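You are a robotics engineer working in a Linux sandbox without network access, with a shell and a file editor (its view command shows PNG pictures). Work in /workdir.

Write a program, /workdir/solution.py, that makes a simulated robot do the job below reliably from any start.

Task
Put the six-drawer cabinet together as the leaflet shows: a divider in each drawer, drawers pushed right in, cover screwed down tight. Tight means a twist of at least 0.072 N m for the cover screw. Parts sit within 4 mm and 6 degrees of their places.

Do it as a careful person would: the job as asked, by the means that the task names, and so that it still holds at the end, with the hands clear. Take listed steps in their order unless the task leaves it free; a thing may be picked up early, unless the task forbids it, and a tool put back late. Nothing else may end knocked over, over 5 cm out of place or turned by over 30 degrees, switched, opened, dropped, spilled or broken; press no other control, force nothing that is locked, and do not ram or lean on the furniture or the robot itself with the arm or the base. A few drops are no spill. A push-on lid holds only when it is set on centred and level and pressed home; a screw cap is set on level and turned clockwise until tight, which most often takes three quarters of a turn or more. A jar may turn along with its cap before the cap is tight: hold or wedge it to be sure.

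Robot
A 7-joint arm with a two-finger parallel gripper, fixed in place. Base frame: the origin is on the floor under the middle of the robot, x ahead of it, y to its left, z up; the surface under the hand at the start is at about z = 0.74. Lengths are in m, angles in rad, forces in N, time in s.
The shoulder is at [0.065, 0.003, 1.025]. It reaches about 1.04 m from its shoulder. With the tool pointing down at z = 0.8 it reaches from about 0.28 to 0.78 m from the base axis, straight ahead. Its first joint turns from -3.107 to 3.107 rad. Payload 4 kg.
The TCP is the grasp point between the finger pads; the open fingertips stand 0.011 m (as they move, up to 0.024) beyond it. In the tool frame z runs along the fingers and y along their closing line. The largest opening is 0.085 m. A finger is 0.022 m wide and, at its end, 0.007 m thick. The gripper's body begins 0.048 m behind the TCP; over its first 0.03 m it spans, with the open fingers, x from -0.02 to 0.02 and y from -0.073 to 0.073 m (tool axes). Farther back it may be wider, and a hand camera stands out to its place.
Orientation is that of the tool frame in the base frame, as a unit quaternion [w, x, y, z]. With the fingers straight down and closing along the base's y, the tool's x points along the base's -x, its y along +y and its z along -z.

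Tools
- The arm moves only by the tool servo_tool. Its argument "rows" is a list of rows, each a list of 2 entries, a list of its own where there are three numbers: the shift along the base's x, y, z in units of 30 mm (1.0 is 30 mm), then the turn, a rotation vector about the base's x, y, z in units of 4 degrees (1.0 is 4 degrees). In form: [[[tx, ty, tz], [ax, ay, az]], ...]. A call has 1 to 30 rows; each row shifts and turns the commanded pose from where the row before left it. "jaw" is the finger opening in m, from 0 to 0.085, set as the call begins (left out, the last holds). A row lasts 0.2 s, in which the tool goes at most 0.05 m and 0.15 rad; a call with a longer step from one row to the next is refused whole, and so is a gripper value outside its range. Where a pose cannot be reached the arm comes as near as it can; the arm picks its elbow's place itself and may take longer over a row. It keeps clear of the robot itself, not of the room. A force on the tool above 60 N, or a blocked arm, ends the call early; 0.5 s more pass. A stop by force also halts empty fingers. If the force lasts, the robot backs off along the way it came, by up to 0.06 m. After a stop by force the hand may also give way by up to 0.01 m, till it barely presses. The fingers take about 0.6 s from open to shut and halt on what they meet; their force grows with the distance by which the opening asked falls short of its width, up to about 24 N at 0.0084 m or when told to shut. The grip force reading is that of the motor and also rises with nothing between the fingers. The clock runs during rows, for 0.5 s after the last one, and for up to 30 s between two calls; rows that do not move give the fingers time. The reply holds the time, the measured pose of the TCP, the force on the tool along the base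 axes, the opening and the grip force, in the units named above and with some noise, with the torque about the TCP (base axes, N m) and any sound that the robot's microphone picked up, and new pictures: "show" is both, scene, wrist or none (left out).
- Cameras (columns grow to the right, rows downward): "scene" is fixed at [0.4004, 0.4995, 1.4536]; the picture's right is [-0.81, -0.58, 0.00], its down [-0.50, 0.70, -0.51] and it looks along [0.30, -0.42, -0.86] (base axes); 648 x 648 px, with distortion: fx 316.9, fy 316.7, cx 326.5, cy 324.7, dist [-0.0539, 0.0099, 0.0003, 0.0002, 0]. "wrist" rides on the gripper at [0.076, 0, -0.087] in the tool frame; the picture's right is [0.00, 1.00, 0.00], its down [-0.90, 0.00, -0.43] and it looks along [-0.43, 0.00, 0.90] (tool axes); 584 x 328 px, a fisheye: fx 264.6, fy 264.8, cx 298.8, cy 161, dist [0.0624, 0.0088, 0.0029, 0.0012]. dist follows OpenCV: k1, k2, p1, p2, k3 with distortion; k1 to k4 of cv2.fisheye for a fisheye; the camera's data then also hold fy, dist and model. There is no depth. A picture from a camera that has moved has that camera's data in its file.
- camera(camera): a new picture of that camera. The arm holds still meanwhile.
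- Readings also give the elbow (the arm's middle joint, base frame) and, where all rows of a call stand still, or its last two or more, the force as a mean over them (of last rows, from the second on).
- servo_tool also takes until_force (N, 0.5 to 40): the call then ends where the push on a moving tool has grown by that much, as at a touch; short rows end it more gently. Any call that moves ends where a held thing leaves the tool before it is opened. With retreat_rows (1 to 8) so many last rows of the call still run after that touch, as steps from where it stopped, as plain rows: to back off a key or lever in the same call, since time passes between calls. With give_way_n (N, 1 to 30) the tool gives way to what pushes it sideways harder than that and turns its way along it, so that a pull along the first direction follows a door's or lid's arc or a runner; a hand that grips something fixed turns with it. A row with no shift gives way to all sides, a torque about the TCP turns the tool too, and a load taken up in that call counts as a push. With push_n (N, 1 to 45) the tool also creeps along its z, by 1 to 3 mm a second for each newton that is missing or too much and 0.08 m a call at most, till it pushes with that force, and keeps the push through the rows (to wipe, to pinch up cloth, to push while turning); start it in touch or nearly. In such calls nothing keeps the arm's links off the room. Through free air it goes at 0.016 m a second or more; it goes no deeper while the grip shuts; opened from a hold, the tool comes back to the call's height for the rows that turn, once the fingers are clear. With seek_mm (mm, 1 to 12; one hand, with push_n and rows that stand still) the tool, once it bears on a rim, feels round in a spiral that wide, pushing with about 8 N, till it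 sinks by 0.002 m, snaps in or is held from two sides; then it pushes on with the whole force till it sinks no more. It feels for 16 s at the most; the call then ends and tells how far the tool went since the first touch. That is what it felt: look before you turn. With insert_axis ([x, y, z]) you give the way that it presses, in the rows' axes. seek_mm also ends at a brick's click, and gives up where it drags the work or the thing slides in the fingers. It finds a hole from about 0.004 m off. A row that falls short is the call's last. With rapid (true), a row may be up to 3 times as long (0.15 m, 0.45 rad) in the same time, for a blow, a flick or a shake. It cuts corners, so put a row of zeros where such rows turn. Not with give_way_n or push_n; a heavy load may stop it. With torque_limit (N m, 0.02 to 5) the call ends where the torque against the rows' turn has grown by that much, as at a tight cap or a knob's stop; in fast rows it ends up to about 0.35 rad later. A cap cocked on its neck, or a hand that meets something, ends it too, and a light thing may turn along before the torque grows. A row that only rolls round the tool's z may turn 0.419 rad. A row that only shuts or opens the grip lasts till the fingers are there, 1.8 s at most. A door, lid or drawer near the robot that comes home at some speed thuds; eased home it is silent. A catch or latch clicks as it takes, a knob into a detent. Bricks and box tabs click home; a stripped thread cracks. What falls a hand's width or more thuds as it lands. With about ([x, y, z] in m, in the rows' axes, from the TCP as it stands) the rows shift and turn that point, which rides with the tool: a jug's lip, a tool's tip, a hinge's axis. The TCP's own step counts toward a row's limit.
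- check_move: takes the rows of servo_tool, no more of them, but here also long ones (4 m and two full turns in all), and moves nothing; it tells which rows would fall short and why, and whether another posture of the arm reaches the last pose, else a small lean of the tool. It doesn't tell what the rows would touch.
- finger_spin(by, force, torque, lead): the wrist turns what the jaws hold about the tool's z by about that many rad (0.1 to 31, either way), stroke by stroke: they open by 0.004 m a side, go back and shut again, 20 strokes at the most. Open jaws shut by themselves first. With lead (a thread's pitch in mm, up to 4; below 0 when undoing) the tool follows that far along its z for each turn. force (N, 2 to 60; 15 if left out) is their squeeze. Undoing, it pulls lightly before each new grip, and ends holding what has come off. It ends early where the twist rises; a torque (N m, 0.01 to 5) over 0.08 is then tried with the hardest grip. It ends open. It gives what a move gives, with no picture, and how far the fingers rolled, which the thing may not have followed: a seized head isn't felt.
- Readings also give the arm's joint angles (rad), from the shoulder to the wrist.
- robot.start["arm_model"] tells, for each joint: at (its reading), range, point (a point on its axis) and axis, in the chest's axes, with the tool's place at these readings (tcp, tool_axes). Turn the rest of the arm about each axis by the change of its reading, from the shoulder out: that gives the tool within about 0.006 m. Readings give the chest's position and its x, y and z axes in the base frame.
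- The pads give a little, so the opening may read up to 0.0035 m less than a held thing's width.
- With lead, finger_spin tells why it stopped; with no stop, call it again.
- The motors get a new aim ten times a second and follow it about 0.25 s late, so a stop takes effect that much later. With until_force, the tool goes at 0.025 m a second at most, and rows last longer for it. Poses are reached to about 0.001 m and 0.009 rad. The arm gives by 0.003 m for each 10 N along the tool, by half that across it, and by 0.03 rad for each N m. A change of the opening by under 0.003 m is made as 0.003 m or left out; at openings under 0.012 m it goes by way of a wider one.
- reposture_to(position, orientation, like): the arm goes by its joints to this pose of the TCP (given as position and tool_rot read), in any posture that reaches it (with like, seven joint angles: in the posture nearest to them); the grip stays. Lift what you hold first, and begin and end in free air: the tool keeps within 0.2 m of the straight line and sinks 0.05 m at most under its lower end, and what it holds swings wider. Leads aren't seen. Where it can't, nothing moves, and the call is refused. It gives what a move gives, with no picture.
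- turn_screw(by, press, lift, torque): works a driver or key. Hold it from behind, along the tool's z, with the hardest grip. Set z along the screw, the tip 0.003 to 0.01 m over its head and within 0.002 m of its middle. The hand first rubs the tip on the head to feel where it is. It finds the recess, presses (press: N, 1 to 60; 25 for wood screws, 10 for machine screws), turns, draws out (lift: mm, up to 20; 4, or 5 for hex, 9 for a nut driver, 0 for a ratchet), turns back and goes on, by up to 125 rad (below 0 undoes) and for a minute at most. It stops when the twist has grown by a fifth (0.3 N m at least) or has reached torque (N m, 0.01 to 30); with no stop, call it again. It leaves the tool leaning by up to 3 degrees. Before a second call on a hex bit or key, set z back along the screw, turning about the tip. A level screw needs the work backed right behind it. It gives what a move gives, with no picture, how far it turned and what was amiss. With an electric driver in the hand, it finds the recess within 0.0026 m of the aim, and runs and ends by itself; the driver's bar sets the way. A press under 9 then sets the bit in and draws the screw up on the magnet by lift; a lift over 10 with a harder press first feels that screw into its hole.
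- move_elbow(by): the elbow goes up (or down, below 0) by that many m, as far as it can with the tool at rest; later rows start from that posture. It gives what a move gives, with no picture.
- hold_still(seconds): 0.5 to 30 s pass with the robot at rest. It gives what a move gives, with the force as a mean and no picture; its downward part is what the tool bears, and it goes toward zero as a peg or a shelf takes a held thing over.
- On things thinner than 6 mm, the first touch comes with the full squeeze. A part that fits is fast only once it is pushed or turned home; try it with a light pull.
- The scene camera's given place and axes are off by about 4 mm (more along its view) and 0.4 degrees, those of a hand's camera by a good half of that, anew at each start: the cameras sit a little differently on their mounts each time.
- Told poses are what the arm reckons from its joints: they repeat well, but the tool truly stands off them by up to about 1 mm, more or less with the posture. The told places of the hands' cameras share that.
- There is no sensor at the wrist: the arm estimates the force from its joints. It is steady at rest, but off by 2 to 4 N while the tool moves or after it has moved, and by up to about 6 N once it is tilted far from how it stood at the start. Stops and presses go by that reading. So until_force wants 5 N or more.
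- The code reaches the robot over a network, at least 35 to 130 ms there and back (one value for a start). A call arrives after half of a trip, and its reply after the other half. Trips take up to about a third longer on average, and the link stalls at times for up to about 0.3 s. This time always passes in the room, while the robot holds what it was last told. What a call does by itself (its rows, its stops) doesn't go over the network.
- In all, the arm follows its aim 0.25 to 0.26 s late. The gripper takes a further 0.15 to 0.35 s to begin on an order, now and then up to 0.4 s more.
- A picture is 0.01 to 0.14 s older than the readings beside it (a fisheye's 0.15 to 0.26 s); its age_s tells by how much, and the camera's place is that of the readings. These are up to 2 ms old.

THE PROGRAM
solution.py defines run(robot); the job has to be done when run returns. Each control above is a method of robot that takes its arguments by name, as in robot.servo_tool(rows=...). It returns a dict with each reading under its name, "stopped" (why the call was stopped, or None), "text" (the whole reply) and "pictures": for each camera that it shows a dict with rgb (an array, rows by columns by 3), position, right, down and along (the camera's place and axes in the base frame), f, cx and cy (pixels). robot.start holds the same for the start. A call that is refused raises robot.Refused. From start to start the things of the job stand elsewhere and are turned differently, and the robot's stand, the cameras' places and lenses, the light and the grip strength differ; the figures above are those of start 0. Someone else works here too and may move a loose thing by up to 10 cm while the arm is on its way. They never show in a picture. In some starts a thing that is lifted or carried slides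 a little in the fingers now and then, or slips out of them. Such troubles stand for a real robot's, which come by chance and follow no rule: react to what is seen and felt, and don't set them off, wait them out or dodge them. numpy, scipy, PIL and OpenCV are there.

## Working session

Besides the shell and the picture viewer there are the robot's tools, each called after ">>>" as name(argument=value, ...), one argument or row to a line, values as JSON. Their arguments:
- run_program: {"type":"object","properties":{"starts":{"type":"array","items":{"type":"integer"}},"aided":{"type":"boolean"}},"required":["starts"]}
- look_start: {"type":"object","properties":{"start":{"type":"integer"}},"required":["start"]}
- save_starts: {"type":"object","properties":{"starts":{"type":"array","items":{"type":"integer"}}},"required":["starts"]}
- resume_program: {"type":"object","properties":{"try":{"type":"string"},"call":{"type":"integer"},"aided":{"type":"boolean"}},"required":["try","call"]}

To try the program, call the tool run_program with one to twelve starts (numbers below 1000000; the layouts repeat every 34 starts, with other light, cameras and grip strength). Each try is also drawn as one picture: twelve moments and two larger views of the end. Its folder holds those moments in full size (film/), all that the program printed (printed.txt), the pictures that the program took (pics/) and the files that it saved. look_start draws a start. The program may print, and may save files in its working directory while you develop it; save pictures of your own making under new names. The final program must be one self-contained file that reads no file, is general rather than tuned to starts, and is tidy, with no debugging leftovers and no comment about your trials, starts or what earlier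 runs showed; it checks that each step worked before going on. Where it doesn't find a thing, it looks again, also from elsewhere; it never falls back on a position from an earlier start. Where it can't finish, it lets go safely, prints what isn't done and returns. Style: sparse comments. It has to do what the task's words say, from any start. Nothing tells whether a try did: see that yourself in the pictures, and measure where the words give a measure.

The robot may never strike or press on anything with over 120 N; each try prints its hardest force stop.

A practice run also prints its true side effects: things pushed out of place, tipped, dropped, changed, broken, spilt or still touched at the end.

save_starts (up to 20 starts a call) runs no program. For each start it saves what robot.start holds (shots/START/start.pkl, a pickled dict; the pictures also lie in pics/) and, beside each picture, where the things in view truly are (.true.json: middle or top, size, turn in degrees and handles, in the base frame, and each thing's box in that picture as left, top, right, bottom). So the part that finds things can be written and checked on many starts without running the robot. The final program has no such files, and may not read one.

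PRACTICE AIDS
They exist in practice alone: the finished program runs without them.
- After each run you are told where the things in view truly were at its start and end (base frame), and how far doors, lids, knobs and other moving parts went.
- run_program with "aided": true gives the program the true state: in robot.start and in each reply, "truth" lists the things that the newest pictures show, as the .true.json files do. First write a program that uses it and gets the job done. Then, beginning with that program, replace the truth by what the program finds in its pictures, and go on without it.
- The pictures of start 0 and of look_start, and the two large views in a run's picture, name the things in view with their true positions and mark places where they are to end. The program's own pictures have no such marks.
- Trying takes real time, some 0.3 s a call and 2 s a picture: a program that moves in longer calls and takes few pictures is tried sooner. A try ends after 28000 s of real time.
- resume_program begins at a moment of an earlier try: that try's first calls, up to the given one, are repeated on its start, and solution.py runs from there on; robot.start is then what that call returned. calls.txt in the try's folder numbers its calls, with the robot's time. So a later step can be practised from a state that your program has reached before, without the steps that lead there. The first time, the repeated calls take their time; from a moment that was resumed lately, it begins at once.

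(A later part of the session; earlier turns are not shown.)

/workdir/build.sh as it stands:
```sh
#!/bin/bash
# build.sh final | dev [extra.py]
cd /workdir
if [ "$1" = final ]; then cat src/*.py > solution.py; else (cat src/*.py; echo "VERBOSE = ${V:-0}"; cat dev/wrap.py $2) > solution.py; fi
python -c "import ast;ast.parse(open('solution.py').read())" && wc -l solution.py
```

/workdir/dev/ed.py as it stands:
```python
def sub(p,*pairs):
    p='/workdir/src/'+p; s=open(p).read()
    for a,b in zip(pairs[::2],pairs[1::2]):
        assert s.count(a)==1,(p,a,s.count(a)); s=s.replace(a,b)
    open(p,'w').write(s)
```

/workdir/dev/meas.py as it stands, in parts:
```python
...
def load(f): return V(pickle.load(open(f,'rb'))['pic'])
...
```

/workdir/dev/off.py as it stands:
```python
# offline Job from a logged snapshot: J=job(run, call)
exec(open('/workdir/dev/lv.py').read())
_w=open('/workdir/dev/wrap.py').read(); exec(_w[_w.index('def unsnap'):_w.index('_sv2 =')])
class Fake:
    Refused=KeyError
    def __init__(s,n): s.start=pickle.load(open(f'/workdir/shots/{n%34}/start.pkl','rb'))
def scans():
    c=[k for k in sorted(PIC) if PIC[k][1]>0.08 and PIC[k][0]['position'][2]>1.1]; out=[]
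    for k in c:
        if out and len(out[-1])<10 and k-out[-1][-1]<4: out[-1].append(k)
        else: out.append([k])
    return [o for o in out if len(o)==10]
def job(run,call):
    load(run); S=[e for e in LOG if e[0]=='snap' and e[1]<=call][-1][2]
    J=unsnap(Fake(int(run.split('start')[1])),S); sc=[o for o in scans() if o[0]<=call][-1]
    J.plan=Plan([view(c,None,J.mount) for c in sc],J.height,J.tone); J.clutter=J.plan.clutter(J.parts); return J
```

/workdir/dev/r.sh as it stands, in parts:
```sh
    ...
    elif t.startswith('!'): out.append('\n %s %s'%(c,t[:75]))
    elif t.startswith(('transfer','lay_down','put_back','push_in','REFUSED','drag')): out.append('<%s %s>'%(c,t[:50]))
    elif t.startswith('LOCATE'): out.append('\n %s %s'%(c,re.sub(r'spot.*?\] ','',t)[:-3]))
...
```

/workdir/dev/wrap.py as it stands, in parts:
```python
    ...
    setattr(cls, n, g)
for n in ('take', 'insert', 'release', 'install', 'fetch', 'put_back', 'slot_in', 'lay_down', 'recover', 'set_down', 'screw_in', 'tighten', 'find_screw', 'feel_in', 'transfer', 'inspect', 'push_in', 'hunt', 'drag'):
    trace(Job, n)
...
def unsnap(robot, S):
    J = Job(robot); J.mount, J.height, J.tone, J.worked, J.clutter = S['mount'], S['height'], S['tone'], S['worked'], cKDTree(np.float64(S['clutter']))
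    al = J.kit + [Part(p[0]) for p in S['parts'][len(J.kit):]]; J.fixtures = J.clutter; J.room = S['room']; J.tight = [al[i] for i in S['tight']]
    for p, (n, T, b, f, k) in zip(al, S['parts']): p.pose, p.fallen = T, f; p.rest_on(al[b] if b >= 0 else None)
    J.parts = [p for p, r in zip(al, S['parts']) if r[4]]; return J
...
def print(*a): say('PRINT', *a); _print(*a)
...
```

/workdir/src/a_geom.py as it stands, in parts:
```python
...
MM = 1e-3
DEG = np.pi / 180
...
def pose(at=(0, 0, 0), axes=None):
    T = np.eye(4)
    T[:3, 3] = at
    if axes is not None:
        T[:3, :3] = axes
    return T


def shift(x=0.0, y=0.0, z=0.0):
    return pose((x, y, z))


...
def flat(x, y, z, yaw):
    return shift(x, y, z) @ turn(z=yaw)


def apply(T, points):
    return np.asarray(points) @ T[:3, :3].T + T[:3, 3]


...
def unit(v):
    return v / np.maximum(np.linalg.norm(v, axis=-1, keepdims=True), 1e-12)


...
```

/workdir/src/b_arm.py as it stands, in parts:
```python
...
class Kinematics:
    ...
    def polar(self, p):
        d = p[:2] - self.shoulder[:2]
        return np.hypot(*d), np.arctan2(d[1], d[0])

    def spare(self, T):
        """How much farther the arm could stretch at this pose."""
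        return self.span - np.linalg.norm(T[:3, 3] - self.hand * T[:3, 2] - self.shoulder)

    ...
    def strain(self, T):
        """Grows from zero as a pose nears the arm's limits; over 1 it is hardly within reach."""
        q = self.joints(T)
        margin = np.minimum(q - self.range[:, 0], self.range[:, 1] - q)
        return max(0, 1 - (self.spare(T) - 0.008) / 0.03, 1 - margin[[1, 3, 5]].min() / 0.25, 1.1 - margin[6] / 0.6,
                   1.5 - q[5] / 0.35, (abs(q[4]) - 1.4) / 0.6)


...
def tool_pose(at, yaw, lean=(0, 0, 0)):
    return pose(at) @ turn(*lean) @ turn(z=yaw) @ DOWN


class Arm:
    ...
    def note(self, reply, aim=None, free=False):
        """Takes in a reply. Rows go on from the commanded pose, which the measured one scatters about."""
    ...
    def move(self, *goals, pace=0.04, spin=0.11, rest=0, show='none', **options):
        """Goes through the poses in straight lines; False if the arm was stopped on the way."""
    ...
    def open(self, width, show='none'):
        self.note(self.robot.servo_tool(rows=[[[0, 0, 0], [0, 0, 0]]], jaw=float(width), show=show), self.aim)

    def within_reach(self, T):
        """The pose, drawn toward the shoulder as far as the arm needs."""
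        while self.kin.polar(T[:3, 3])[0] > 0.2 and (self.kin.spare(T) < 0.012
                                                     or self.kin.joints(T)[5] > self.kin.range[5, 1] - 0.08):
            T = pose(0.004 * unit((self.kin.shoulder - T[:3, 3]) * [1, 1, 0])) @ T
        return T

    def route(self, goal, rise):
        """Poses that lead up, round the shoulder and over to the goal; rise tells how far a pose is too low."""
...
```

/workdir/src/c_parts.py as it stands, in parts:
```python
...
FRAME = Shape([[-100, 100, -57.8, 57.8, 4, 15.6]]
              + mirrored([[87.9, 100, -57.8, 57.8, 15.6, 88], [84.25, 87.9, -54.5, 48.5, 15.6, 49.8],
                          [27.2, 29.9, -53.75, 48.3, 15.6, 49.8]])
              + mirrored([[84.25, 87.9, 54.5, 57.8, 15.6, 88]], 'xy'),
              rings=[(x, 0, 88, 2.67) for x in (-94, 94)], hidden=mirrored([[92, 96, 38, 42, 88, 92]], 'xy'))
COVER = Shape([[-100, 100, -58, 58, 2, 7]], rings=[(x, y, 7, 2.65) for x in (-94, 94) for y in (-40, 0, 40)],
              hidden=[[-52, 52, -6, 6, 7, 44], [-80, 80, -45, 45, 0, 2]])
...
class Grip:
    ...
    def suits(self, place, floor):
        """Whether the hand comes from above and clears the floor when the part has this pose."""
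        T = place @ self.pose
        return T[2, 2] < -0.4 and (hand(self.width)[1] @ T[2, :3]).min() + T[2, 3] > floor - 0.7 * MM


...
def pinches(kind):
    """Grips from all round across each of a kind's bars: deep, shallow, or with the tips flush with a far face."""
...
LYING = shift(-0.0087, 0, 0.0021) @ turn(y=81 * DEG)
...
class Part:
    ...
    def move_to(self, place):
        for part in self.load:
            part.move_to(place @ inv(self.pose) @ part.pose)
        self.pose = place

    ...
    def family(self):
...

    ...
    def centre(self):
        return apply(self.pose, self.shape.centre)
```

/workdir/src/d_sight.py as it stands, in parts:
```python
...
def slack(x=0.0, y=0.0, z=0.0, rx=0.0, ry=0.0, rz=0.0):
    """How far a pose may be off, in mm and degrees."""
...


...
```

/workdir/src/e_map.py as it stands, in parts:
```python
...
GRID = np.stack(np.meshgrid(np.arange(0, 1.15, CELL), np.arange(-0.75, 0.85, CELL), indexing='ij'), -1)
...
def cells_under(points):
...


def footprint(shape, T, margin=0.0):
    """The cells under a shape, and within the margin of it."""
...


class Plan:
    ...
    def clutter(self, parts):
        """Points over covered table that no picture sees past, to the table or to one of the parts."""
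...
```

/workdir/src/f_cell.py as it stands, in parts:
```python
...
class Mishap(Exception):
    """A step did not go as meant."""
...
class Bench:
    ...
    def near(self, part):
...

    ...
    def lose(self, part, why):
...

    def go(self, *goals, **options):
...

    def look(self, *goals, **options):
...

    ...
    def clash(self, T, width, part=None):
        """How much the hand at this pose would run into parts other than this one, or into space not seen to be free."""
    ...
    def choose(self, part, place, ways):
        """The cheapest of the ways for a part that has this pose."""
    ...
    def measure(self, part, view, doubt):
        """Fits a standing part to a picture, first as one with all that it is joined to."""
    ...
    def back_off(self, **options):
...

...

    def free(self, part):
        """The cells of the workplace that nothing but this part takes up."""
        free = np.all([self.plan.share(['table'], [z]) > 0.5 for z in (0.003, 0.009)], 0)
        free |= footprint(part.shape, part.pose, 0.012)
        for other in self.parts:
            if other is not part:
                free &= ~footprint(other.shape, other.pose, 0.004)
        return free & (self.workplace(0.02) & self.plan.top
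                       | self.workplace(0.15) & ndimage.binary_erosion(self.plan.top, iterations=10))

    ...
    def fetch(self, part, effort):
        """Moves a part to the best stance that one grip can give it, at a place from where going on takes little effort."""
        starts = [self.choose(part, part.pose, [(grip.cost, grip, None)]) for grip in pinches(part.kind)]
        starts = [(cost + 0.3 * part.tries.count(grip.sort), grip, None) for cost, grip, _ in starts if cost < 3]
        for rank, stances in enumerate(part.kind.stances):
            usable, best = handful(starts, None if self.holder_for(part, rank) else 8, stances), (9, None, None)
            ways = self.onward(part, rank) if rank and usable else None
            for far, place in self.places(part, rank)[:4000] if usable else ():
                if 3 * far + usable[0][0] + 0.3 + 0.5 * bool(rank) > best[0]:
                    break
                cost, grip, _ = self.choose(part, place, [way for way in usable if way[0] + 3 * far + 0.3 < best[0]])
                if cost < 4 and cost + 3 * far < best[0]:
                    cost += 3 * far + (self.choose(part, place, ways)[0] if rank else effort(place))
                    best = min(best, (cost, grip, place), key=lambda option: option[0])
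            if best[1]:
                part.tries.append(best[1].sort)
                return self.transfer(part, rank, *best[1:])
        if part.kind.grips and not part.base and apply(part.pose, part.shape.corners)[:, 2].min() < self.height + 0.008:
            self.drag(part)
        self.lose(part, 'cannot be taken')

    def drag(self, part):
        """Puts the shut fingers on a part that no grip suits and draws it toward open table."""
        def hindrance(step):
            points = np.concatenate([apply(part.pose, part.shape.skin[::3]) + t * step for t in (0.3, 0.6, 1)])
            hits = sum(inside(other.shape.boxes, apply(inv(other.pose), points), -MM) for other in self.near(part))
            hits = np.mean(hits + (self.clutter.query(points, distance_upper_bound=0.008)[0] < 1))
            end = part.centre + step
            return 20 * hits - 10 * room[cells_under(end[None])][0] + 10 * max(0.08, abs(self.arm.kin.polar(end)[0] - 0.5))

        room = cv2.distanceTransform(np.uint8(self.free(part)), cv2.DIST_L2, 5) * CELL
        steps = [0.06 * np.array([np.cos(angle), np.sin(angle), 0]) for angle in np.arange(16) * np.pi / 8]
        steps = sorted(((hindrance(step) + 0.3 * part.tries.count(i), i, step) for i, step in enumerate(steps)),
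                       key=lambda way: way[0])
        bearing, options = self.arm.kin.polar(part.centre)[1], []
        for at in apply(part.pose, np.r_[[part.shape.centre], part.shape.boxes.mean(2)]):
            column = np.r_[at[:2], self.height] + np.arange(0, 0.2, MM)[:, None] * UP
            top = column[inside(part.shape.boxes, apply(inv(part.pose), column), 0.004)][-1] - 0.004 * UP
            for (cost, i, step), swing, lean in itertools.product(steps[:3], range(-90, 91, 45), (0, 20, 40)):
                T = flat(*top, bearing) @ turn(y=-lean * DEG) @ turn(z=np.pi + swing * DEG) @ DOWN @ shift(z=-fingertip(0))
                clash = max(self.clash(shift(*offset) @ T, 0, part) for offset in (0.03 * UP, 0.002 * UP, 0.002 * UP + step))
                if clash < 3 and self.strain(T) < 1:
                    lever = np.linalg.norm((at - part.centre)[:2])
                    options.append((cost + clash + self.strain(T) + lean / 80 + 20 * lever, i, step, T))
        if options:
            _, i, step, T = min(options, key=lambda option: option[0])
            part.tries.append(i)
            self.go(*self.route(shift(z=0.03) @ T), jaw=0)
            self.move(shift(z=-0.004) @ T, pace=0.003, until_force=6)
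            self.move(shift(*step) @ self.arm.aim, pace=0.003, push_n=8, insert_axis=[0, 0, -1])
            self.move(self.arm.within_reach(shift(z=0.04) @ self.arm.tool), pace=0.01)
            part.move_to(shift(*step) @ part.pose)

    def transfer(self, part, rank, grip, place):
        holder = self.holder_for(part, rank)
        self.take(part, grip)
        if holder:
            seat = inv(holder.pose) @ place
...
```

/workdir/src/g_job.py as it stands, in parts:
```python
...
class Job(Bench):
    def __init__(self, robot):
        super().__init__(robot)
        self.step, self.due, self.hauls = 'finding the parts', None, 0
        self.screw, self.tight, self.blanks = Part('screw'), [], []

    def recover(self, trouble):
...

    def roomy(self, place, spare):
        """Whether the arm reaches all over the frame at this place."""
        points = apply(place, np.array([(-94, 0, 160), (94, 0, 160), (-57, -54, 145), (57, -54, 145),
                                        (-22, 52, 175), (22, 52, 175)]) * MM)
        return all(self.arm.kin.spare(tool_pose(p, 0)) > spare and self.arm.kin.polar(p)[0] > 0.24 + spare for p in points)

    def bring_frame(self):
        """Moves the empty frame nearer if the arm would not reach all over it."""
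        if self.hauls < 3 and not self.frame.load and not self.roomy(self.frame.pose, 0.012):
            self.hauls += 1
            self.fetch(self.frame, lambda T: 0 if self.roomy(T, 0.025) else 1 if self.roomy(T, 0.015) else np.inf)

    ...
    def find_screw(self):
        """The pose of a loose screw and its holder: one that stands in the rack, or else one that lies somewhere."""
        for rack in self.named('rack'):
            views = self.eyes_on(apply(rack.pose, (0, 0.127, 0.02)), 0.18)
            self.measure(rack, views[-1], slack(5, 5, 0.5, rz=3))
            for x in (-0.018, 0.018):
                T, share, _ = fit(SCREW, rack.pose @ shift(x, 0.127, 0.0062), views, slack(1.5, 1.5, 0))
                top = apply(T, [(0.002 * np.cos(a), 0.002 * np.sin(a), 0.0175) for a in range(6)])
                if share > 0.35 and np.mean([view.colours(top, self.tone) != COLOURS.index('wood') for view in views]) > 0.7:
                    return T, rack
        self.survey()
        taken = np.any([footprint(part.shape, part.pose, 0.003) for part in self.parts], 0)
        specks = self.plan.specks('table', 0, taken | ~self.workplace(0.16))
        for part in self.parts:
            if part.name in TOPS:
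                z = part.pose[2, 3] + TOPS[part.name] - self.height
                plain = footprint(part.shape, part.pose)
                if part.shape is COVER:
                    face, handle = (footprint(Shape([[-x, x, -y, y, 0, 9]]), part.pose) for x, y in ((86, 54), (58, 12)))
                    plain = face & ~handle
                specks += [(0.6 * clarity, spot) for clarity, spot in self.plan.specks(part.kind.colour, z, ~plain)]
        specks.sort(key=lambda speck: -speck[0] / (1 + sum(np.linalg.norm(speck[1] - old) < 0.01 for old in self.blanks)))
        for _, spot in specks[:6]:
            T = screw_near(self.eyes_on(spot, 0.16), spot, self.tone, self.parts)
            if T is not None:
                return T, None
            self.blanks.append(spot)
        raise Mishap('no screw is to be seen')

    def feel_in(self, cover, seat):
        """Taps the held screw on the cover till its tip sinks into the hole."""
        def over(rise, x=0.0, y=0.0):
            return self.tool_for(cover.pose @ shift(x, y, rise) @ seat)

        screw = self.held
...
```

```bash
cd /workdir && cat dev/lib.py dev/lv.py | head -60; sed -n 419,436p runs/037_start21/log.txt | cut -c1-220; grep -n 'lying \[0.8' runs/037_start21/log.txt | head; tail -5 runs/037_start21/log.txt | cut -c1-200
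```

```text
import sys,pickle,glob,json,time
for f in sorted(glob.glob('/workdir/src/*.py')): exec(compile(open(f).read(),f,'exec'))
np.set_printoptions(precision=3,suppress=True,linewidth=170)
def truth(s):
    T={}
    for c in ('scene','wrist'):
        for t in json.load(open(f'/workdir/shots/{s%34}/pics/000_{c}.true.json'))['things']: T[(t['name'],tuple(t['centre']))]=t
    out=[]
    for t in T.values():
        n=t['name']; P=flat(t['centre'][0],t['centre'][1],.74,t['yaw']*DEG)
        k={'cabinet frame':'frame','cabinet back panel':'panel','cabinet shelf':'shelf','cabinet cover':'cover','blue plastic drawer':'blue','yellow plastic drawer':'yellow','white divider':'divider'}.get(n,n)
        if k in('blue','yellow'): P=P@shift(y=.0065)
        if k in('panel','divider'): P=P@shift(z=.005)
        out.append((k,P))
    return out
SH=dict(frame=FRAME,panel=PANEL,shelf=SHELF,cover=COVER,blue=DRAWER,yellow=DRAWER,divider=DIVIDER)

def mkview(p,w,mount=MOUNT):
    ax=Rotation.from_matrix(np.stack([p['right'],p['down'],p['along']],1)).as_matrix()
    return View(dict(pictures=dict(wrist=p),width=w,position=p.get('tcp',(pose(p['position'],ax)@inv(MOUNT))[:3,3])),mount)
# lv.py run scale half idx...  overlay of logged locate() results
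exec(open('/workdir/dev/fv.py').read())
FAR=[]
def largs(i):
    _,call,name,vs,spot,h,tone,parts,r=LOG[i][:9]; FAR[:]=[view(*v) for v in (LOG[i][9] if len(LOG[i])>9 else [])]
    return Part(name),[view(*v) for v in vs],spot,h,tone,[Part(n,T) for n,T in parts],r
def lshow(part,V,T,parts,half,sc,txt):
    out=[]
    for v in V:
        u=v.project(apply(T,part.shape.centre)).round().astype(int); x=int(np.clip(u[0],half,584-half)); y=int(np.clip(u[1],half,328-half))
        out.append(draw(v,[(part.shape,T)],(x-half,y-half,x+half,y+half),sc,txt,parts))
    return out
if sys.argv[0].endswith('lv.py'):
    ims=[]
    for a in sys.argv[3:]:
        if 'start' in a: load(a); continue
        part,V,spot,h,tone,parts,r=largs(int(a)); ims+=lshow(part,V,r[0],parts,int(sys.argv[2]),float(sys.argv[1]),a)
    sheet(ims,4)
 448  1063 screw_in cover 
 448  1063 find_screw
 451  1080    fit 1413 RACK (-0.1 -0.7 -0.3 | -0.0 0.0 -0.1) 0.91/604
 451  1080    fit 1414 SCREW (-0.9 -0.4 -0.0 | 0.0 -0.0 -0.0) 0.29/81
 451  1080    fit 1415 SCREW (1.0 0.3 0.0 | 0.0 0.0 -0.0) 0.30/78
 462  1107 found frame 0.79(685,55,-115) rack 0.88(514,221,-92) stand 0.84(601,-185,87)
 462  1107 specks table [(6.9, 0.736, -0.426), (4.5, 0.82, 0.098), (4.5, 0.664, 0.21), (4.4, 0.632, -0.13), (3.2, 0.664, 0.194), (3.2, 0.732, 0.154)]
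 462  1107 specks teal []
 462  1107 specks wood [(4.2, 0.464, 0.238), (4.0, 0.496, 0.238), (3.8, 0.528, 0.25), (3.7, 0.428, 0.202), (3.5, 0.428, 0.254), (3.4, 0.644, 0.186)]
 462  1107 specks wood [(3.0, 0.604, -0.114), (2.4, 0.6, -0.162), (2.1, 0.596, -0.222), (1.9, 0.596, -0.202), (1.9, 0.616, -0.114), (1.9, 0.624, -0.158)]
 465  1127    lying [0.7289, -0.423] -25 0.7
 465  1127    fit 1457 SCREW (0.1 0.1 -0.0 | -0.0 -0.0 -1.9) 0.40/105
 469  1143    lying [0.82, 0.0964] 110 0.83
 469  1143    fit 1468 SCREW (-0.8 -0.3 -0.0 | 0.0 -0.0 -0.3) 0.76/94
 469  1143 fetch screw 
 469  1143 drag screw
 469  1143   MISHAP in fetch the screw cannot be taken
 469  1143 recover 
431: 469  1143    lying [0.82, 0.0964] 110 0.83
450: 502  1256    lying [0.82, 0.0964] 110 0.85
469: 534  1368    lying [0.8195, 0.0964] 105 0.77
488: 566  1482    lying [0.82, 0.0964] 115 0.83
505: 595  1582    lying [0.82, 0.0959] 110 0.84
524: 628  1695    lying [0.82, 0.0959] 110 0.81
541: 657  1793    lying [0.82, 0.0959] 110 0.85
546: 659  1805    lying [0.82, 0.0964] 110 0.86
584: 696  1879    lying [0.8011, 0.2694] 150 0.89
601: 726  1975    lying [0.8005, 0.2695] 150 0.87
1552  4708    lying [0.6625, 0.2321] -90 0.66
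1552  4708    fit 4511 SCREW (-0.7 -0.2 0.0 | -0.0 -0.0 0.2) 0.32/105
1552  4708   MISHAP in find_screw no screw is to be seen
1552  4708 RESULT no screw is to be seen screwing the cover down
1553  4714 cpu 345 MB 416
```

```bash
cd /workdir && cat > /tmp/t21.py <<'E'
exec(open('/workdir/dev/off.py').read())
load('037_start21'); S=[e for e in LOG if e[0]=='snap' and e[1]<=469][-1][2]
J=unsnap(Fake(21),S)
print([(p.name,p.centre.round(3)) for p in J.parts if not p.base])
C=J.clutter.data; near=C[(np.linalg.norm(C[:,:2]-[0.82,0.1],axis=1)<0.2)]
for z in np.unique(near[:,2].round(3))[::3]: 
    n=near[np.abs(near[:,2]-z)<0.002]; print('z %.3f'%(z-.74),len(n),'nearest',n[np.linalg.norm(n[:,:2]-[0.82,0.1],axis=1).argmin()][:2])
for at,yaw in (((0.82,0.0964),110),((0.834,0.101),110)):
    s=Part('screw',flat(*at,J.height,yaw*DEG)@LYING); J.parts.append(s)
    rows=[]
    for g in list(pinches(s.kind))+list(s.kind.grips):
        if g.suits(s.pose,J.height):
            T=s.pose@g.pose
            rows.append((J.strain(T),J.arm.kin.strain(T),J.arm.kin.spare(T),[round(float(J.clash(X,g.opening,s)),1) for X in (T,T@shift(z=-.055),shift(z=.05)@T)],g.sort,T[:3,2].round(2),g.cost))
    print(at,len(rows))
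    for r in sorted(rows,key=lambda r:r[0]+max(r[3]))[:12]: print('  %.2f %.2f %.3f'%r[:3],*r[3:])
    J.parts.remove(s)
im=np.full((700,700,3),255,np.uint8); px=lambda p:(int((0.45-p[1])*1000),int((1.1-p[0])*1000))
R=S['room']
for i,j in np.argwhere(~R): cv2.circle(im,px(GRID[i,j]),2,(200,200,255),-1)
for p in C: cv2.circle(im,px(p),2,(0,int(min(255,(p[2]-.74)*1200)),0),-1)
for p in J.parts:
    if not p.base: cv2.polylines(im,[cv2.convexHull(np.int32([px(c) for c in apply(p.pose,p.shape.corners)]))],True,(255,0,0),2)
cv2.circle(im,px((0.82,0.0964)),4,(0,0,255),-1); cv2.imwrite('v/a.png',im)
E
python /tmp/t21.py
```

```text
[('frame', array([0.685, 0.055, 0.787])), ('rack', array([0.535, 0.22 , 0.747])), ('stand', array([ 0.601, -0.185,  0.75 ]))]
z 0.011 570 nearest [0.864 0.098]
z 0.048 596 nearest [0.864 0.098]
z 0.084 504 nearest [0.864 0.098]
z 0.120 378 nearest [0.864 0.098]
z 0.156 193 nearest [0.864 0.098]
z 0.192 69 nearest [0.872 0.178]
z 0.228 4 nearest [0.888 0.218]
(0.82, 0.0964) 289
  0.03 0.00 0.043 [2.4, 0.8, 1.0] (3, 195, 0) [ 0.25 -0.04 -0.97] 0.7020546685757331
  0.14 0.00 0.040 [2.4, 0.9, 1.0] (3, 195, 0) [ 0.25 -0.04 -0.97] 0.8030525229659343
  0.00 0.00 0.047 [2.9, 1.3, 0.9] (3, 195, 0) [ 0.25 -0.04 -0.97] 0.7208370769406922
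  2.55 2.35 -0.032 [1.4, 0.9, 1.1] (3, 180, 1) [-0.  0. -1.] 0.6332993124069456
  2.44 2.23 -0.029 [1.7, 0.8, 0.8] (3, 180, 1) [-0.  0. -1.] 0.6431917402194327
  2.37 2.17 -0.027 [1.8, 1.4, 1.5] (1, 180, 1) [-0.  0. -1.] 0.5066689342867243
  2.66 2.46 -0.036 [1.6, 1.1, 1.2] (3, 180, 1) [-0.  0. -1.] 0.6429317522622056
  2.29 2.08 -0.024 [2.2, 1.3, 1.4] (1, 180, 1) [-0.  0. -1.] 0.6148194667220883
  2.46 2.26 -0.030 [2.1, 1.7, 1.8] (1, 180, 1) [-0.  0. -1.] 0.47660842954723126
  2.78 2.57 -0.039 [2.1, 1.5, 1.5] (3, 180, 1) [-0.  0. -1.] 0.672917320856695
  2.55 2.35 -0.032 [2.4, 2.0, 2.0] (1, 180, 1) [-0.  0. -1.] 0.46663397388006533
  2.64 2.43 -0.035 [2.9, 2.4, 2.5] (1, 180, 1) [-0.  0. -1.] 0.4761824958850707
(0.834, 0.101) 289
  0.28 0.08 0.036 [2.5, 0.8, 1.0] (3, 195, 0) [ 0.25 -0.04 -0.97] 0.8322254677390387
  0.39 0.19 0.032 [2.6, 0.9, 1.1] (3, 195, 0) [ 0.25 -0.04 -0.97] 0.7208370769406922
  0.51 0.31 0.029 [3.2, 0.9, 1.4] (3, 195, 0) [ 0.25 -0.04 -0.97] 0.7020546685757331
  2.69 2.48 -0.037 [1.7, 1.1, 1.2] (3, 180, 1) [-0.  0. -1.] 0.7813800331753494
  0.62 0.43 0.025 [4.0, 0.9, 2.1] (3, 195, 0) [ 0.25 -0.04 -0.97] 0.8030525229659343
  2.80 2.60 -0.040 [2.2, 1.5, 1.6] (3, 180, 1) [-0.  0. -1.] 0.6732343379527493
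  2.91 2.71 -0.043 [2.7, 1.9, 2.1] (3, 180, 1) [-0.  0. -1.] 0.6431917402194327
  2.77 2.56 -0.039 [3.2, 2.7, 2.8] (1, 180, 1) [-0.  0. -1.] 0.6148194667220883
  1.04 0.85 0.013 [5.2, 1.3, 3.1] (1, 195, 0) [ 0.21 -0.15 -0.97] 0.5540604139044034
  3.03 2.83 -0.047 [3.5, 2.6, 2.8] (3, 180, 1) [-0.  0. -1.] 0.6332993124069456
  1.12 0.93 0.010 [5.6, 1.5, 3.9] (1, 195, 0) [ 0.21 -0.15 -0.97] 0.5352775438371438
  2.85 2.65 -0.042 [4.0, 3.2, 3.5] (1, 180, 1) [-0.  0. -1.] 0.5066689342867243
```

```bash
cd /workdir && python - <<'E'
exec(open('dev/ed.py').read())
sub('f_cell.py',
'''    def free(self, part):
        """The cells of the workplace that nothing but this part takes up."""''',
'''    def free(self, part, shadow=0.012):
        """The cells of the workplace that nothing takes up but this part, which hides the table so far round it."""''',
'''        free |= footprint(part.shape, part.pose, 0.012)
        for other in self.parts:
            if other is not part:
''','''        free |= footprint(part.shape, part.pose, shadow)
        for other in self.parts:
            if other not in part.family():
''',
'''        if part.kind.grips and not part.base and apply(part.pose, part.shape.corners)[:, 2].min() < self.height + 0.008:
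            self.drag(part)
        self.lose(part, 'cannot be taken')
''','''        if part.kind.grips and not part.base and apply(part.pose, part.shape.corners)[:, 2].min() < self.height + 0.008:
            ways = [(grip.cost, grip, None) for grip in pinches(part.kind)]
            if starts or not self.slide(lambda: self.choose(part, part.pose, ways)[0]):
                self.drag(part)
        self.lose(part, 'cannot be taken')

    def roomy(self, place, spare):
        """Whether the arm reaches all over the frame at this place."""
        points = apply(place, np.array([(-94, 0, 160), (94, 0, 160), (-57, -54, 145), (57, -54, 145),
                                        (-22, 52, 175), (22, 52, 175)]) * MM)
        kin = self.arm.kin
        return all(kin.spare(tool_pose(p, 0)) > spare and kin.polar(p)[0] > 0.24 + spare for p in points)

    def slide(self, effort):
        """Draws the cabinet along the table by its cover's handle to where little effort is left; tells whether it did."""
        frame, home, options = self.frame, self.frame.pose, []
        cover = next((part for part in frame.load if part.shape is COVER), None)
        free = self.free(frame, 0.05)
        free[cells_under(self.clutter.data)] = False
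        free |= footprint(FRAME, home, 0.008)
        for far, angle in itertools.product((0.06, 0.1, 0.14), np.arange(16) * np.pi / 8) if cover else ():
            step = far * np.array([np.cos(angle), np.sin(angle), 0])
            if self.roomy(pose(step) @ home, 0.012) and all(free[footprint(FRAME, pose(t * step) @ home, 0.008)].all()
                                                            for t in np.linspace(0.2, 1, 5)):
                frame.move_to(pose(step) @ home)
                options.append((effort() + 3 * far, step))
                frame.move_to(home)
        cost, step = min(options, key=lambda option: option[0], default=(np.inf, None))
        if cost > 3:
            return False
        ways = [(grip.cost + self.strain(pose(step) @ cover.pose @ grip.pose), grip, None) for grip in cover.kind.grips]
        cost, grip, _ = self.choose(cover, cover.pose, ways)
        if cost > 3:
            return False
        view = self.look(*self.route(self.arm.within_reach(cover.pose @ grip.pose @ shift(z=-0.055))), jaw=grip.opening)
        self.measure(frame, view, slack(5, 5, 0.5, rz=3))
        self.go(cover.pose @ grip.pose @ shift(z=-0.03), cover.pose @ grip.pose, pace=0.005, until_force=8)
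        start = self.arm.open(0)['position']
        if abs(self.arm.width - grip.width) < 0.004:
            self.move(pose(step) @ self.arm.aim, pace=0.004, rest=1, until_force=25)
            frame.move_to(pose((self.arm.tool[:3, 3] - start) * [1, 1, 0]) @ frame.pose)
        self.arm.open(grip.opening)
        self.measure(frame, self.back_off(), slack(7, 7, 0.5, rz=3))
        return True
''')
sub('b_arm.py','''        self.note(self.robot.servo_tool(rows=[[[0, 0, 0], [0, 0, 0]]], jaw=float(width), show=show), self.aim)
''','''        return self.note(self.robot.servo_tool(rows=[[[0, 0, 0], [0, 0, 0]]], jaw=float(width), show=show), self.aim)
''')
s=open('src/g_job.py').read()
a=s.index('    def roomy('); b=s.index('    def bring_frame(')
open('src/g_job.py','w').write(s[:a]+s[b:])
sub('g_job.py',"""        self.screw, self.tight, self.blanks = Part('screw'), [], []
""","""        self.screw, self.tight, self.blanks, self.searches = Part('screw'), [], [], 0
""","""            self.blanks.append(spot)
        raise Mishap('no screw is to be seen')
""","""            self.blanks.append(spot)
        self.searches += 1
        if self.searches % 3 == 0:
            # It may lie where the cabinet hides the table.
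            behind = self.frame.centre + 0.1 * unit((self.frame.centre - self.arm.kin.shoulder) * [1, 1, 0])
            self.slide(lambda: -10 * np.linalg.norm(self.frame.centre - behind))
        raise Mishap('no screw is to be seen')
""")
E
sed -i "s/'hunt', 'drag'):/'hunt', 'drag', 'slide'):/" dev/wrap.py; sed -i "s/'REFUSED','drag')/'REFUSED','drag','slide')/" dev/r.sh
cat >> /tmp/t21.py <<'E'
for at in ((0.82,0.0964),(0.834,0.101),(0.775,0.05)):
  s=Part('screw',flat(*at,J.height,110*DEG)@LYING); J.parts.append(s); home=J.frame.pose
  ways=[(g.cost,g,None) for g in pinches(s.kind)]
  t=time.time(); print(at,'now %.1f'%J.choose(s,s.pose,ways)[0])
  for far in (0.06,0.1,0.14):
    row=[]
    for a in np.arange(4,13)*np.pi/8:
        J.frame.move_to(shift(far*np.cos(a),far*np.sin(a))@home); row.append('%.1f%s'%(J.choose(s,s.pose,ways)[0],'' if J.roomy(J.frame.pose,0.012) else 'x'))
    print(far,*row)
  J.frame.move_to(home); J.parts.remove(s); print(time.time()-t)
E
python /tmp/t21.py | tail -15; V=0 ./build.sh dev
```

```text
(0.82, 0.0964) now 3.1
0.06 2.9 1.7 0.9 0.9 1.4 1.0 2.2 3.0 3.6
0.1 1.9x 0.9 0.9 0.7 0.7 0.7 0.7 0.7 0.7
0.14 0.9x 0.7 0.7 0.7 0.7 0.7 0.7 0.7 0.7
12.643162250518799
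(0.834, 0.101) now 3.6
0.06 3.6 2.1 2.1 2.1 2.1 2.1 2.5 2.5 3.8
0.1 2.1x 2.1 1.6 1.6 1.5 1.5 1.4 1.4 1.4
0.14 2.1x 1.6 1.4 1.4 1.4 1.4 1.4 1.4 1.4
16.157121181488037
(0.775, 0.05) now 8.2
0.06 1.9 0.6 0.6 0.6 0.6 0.6 1.4 6.5 17.6
0.1 0.6x 0.6 0.4 0.3 0.3 0.6 0.6 0.4 0.7
0.14 0.6x 0.4 0.3 0.3 0.3 0.3 0.3 0.3 0.3
20.80570149421692
2229 solution.py
```

>>> run_program(
  starts=[55,21],
  aided=true,
)

```text
start 55: the program ran to its end; ended at 2183 s after 911 calls; force stops 0; side effects: none; picture: runs/041_start55/film.png
truly, at the start (base frame, m): cabinet frame middle [0.684, 0.055, 0.786], turned -115.0 degrees; cabinet back panel middle [0.599, -0.185, 0.78], turned -94.0 degrees; cabinet shelf middle [0.739, -0.199, 0.758], turned -113.0 degrees; blue plastic drawer middle [0.473, 0.318, 0.756], turned -92.0 degrees; white divider middle [0.429, 0.222, 0.758], turned -92.0 degrees; blue plastic drawer middle [0.506, 0.557, 0.756], turned -158.0 degrees; white divider middle [0.463, 0.221, 0.758], turned -92.0 degrees; blue plastic drawer middle [0.679, 0.429, 0.756], turned -88.0 degrees; white divider middle [0.497, 0.22, 0.758], turned -92.0 degrees; yellow plastic drawer middle [0.465, 0.429, 0.756], turned -86.0 degrees; white divider middle [0.531, 0.219, 0.758], turned -92.0 degrees; yellow plastic drawer middle [0.74, 0.288, 0.756], turned -61.0 degrees; white divider middle [0.565, 0.218, 0.758], turned -92.0 degrees; yellow plastic drawer middle [0.715, 0.559, 0.756], turned -104.0 degrees; white divider middle [0.599, 0.217, 0.758], turned -92.0 degrees; cabinet cover middle [0.483, -0.194, 0.762], turned -99.0 degrees
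truly, at the end (base frame, m): cabinet frame middle [0.684, 0.055, 0.786], turned -115.0 degrees; cabinet shelf middle [0.683, 0.056, 0.808], turned -115.0 degrees; blue plastic drawer middle [0.702, 0.108, 0.772], turned -115.0 degrees; blue plastic drawer middle [0.679, 0.058, 0.772], turned -115.0 degrees; blue plastic drawer middle [0.654, 0.005, 0.772], turned -115.0 degrees; yellow plastic drawer middle [0.678, 0.058, 0.81], turned -115.0 degrees; yellow plastic drawer middle [0.703, 0.11, 0.81], turned -115.0 degrees; yellow plastic drawer middle [0.654, 0.007, 0.81], turned -115.0 degrees; cabinet cover middle [0.684, 0.055, 0.848], turned 65.0 degrees; cover screw middle [0.82, 0.096, 0.744], turned -69.0 degrees; cover screw middle [0.7, 0.29, 0.743], turned -128.0 degrees; slotted panel block middle [0.6, -0.185, 0.75], turned -94.0 degrees; slotted divider block middle [0.536, 0.219, 0.747], turned -92.0 degrees
Not done: screwing the cover down and the steps after it; the screw cannot be taken.

start 21: the program ran to its end; ended at 3236 s after 976 calls; force stops 1, the hardest at 60 N; side effects: none; picture: runs/041_start21/film.png
truly, at the start (base frame, m): cabinet frame middle [0.684, 0.055, 0.786], turned -115.0 degrees; cabinet back panel middle [0.599, -0.185, 0.78], turned -94.0 degrees; cabinet shelf middle [0.739, -0.198, 0.758], turned -113.0 degrees; blue plastic drawer middle [0.473, 0.318, 0.756], turned -92.0 degrees; white divider middle [0.429, 0.223, 0.758], turned -92.0 degrees; blue plastic drawer middle [0.506, 0.558, 0.756], turned -158.0 degrees; white divider middle [0.463, 0.222, 0.758], turned -92.0 degrees; blue plastic drawer middle [0.679, 0.429, 0.756], turned -88.0 degrees; white divider middle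 [0.497, 0.22, 0.758], turned -92.0 degrees; yellow plastic drawer middle [0.465, 0.429, 0.756], turned -86.0 degrees; white divider middle [0.531, 0.219, 0.758], turned -92.0 degrees; yellow plastic drawer middle [0.74, 0.288, 0.756], turned -61.0 degrees; white divider middle [0.565, 0.218, 0.758], turned -92.0 degrees; yellow plastic drawer middle [0.715, 0.559, 0.756], turned -104.0 degrees; white divider middle [0.599, 0.217, 0.758], turned -92.0 degrees; cabinet cover middle [0.483, -0.194, 0.762], turned -99.0 degrees
truly, at the end (base frame, m): cabinet frame middle [0.646, 0.02, 0.786], turned -114.0 degrees; cabinet shelf middle [0.644, 0.022, 0.808], turned -114.0 degrees; blue plastic drawer middle [0.662, 0.075, 0.772], turned -114.0 degrees; blue plastic drawer middle [0.639, 0.024, 0.772], turned -114.0 degrees; blue plastic drawer middle [0.616, -0.028, 0.772], turned -114.0 degrees; yellow plastic drawer middle [0.662, 0.076, 0.81], turned -114.0 degrees; yellow plastic drawer middle [0.639, 0.024, 0.81], turned -114.0 degrees; yellow plastic drawer middle [0.616, -0.028, 0.81], turned -114.0 degrees; cabinet cover middle [0.645, 0.021, 0.848], turned 66.0 degrees; cover screw middle [0.607, -0.066, 0.827], turned -136.0 degrees; cover screw middle [0.685, 0.106, 0.827], turned -59.0 degrees; slotted panel block middle [0.599, -0.185, 0.75], turned -94.0 degrees; slotted divider block middle [0.53, 0.218, 0.747], turned -92.0 degrees
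The cabinet is assembled.
```

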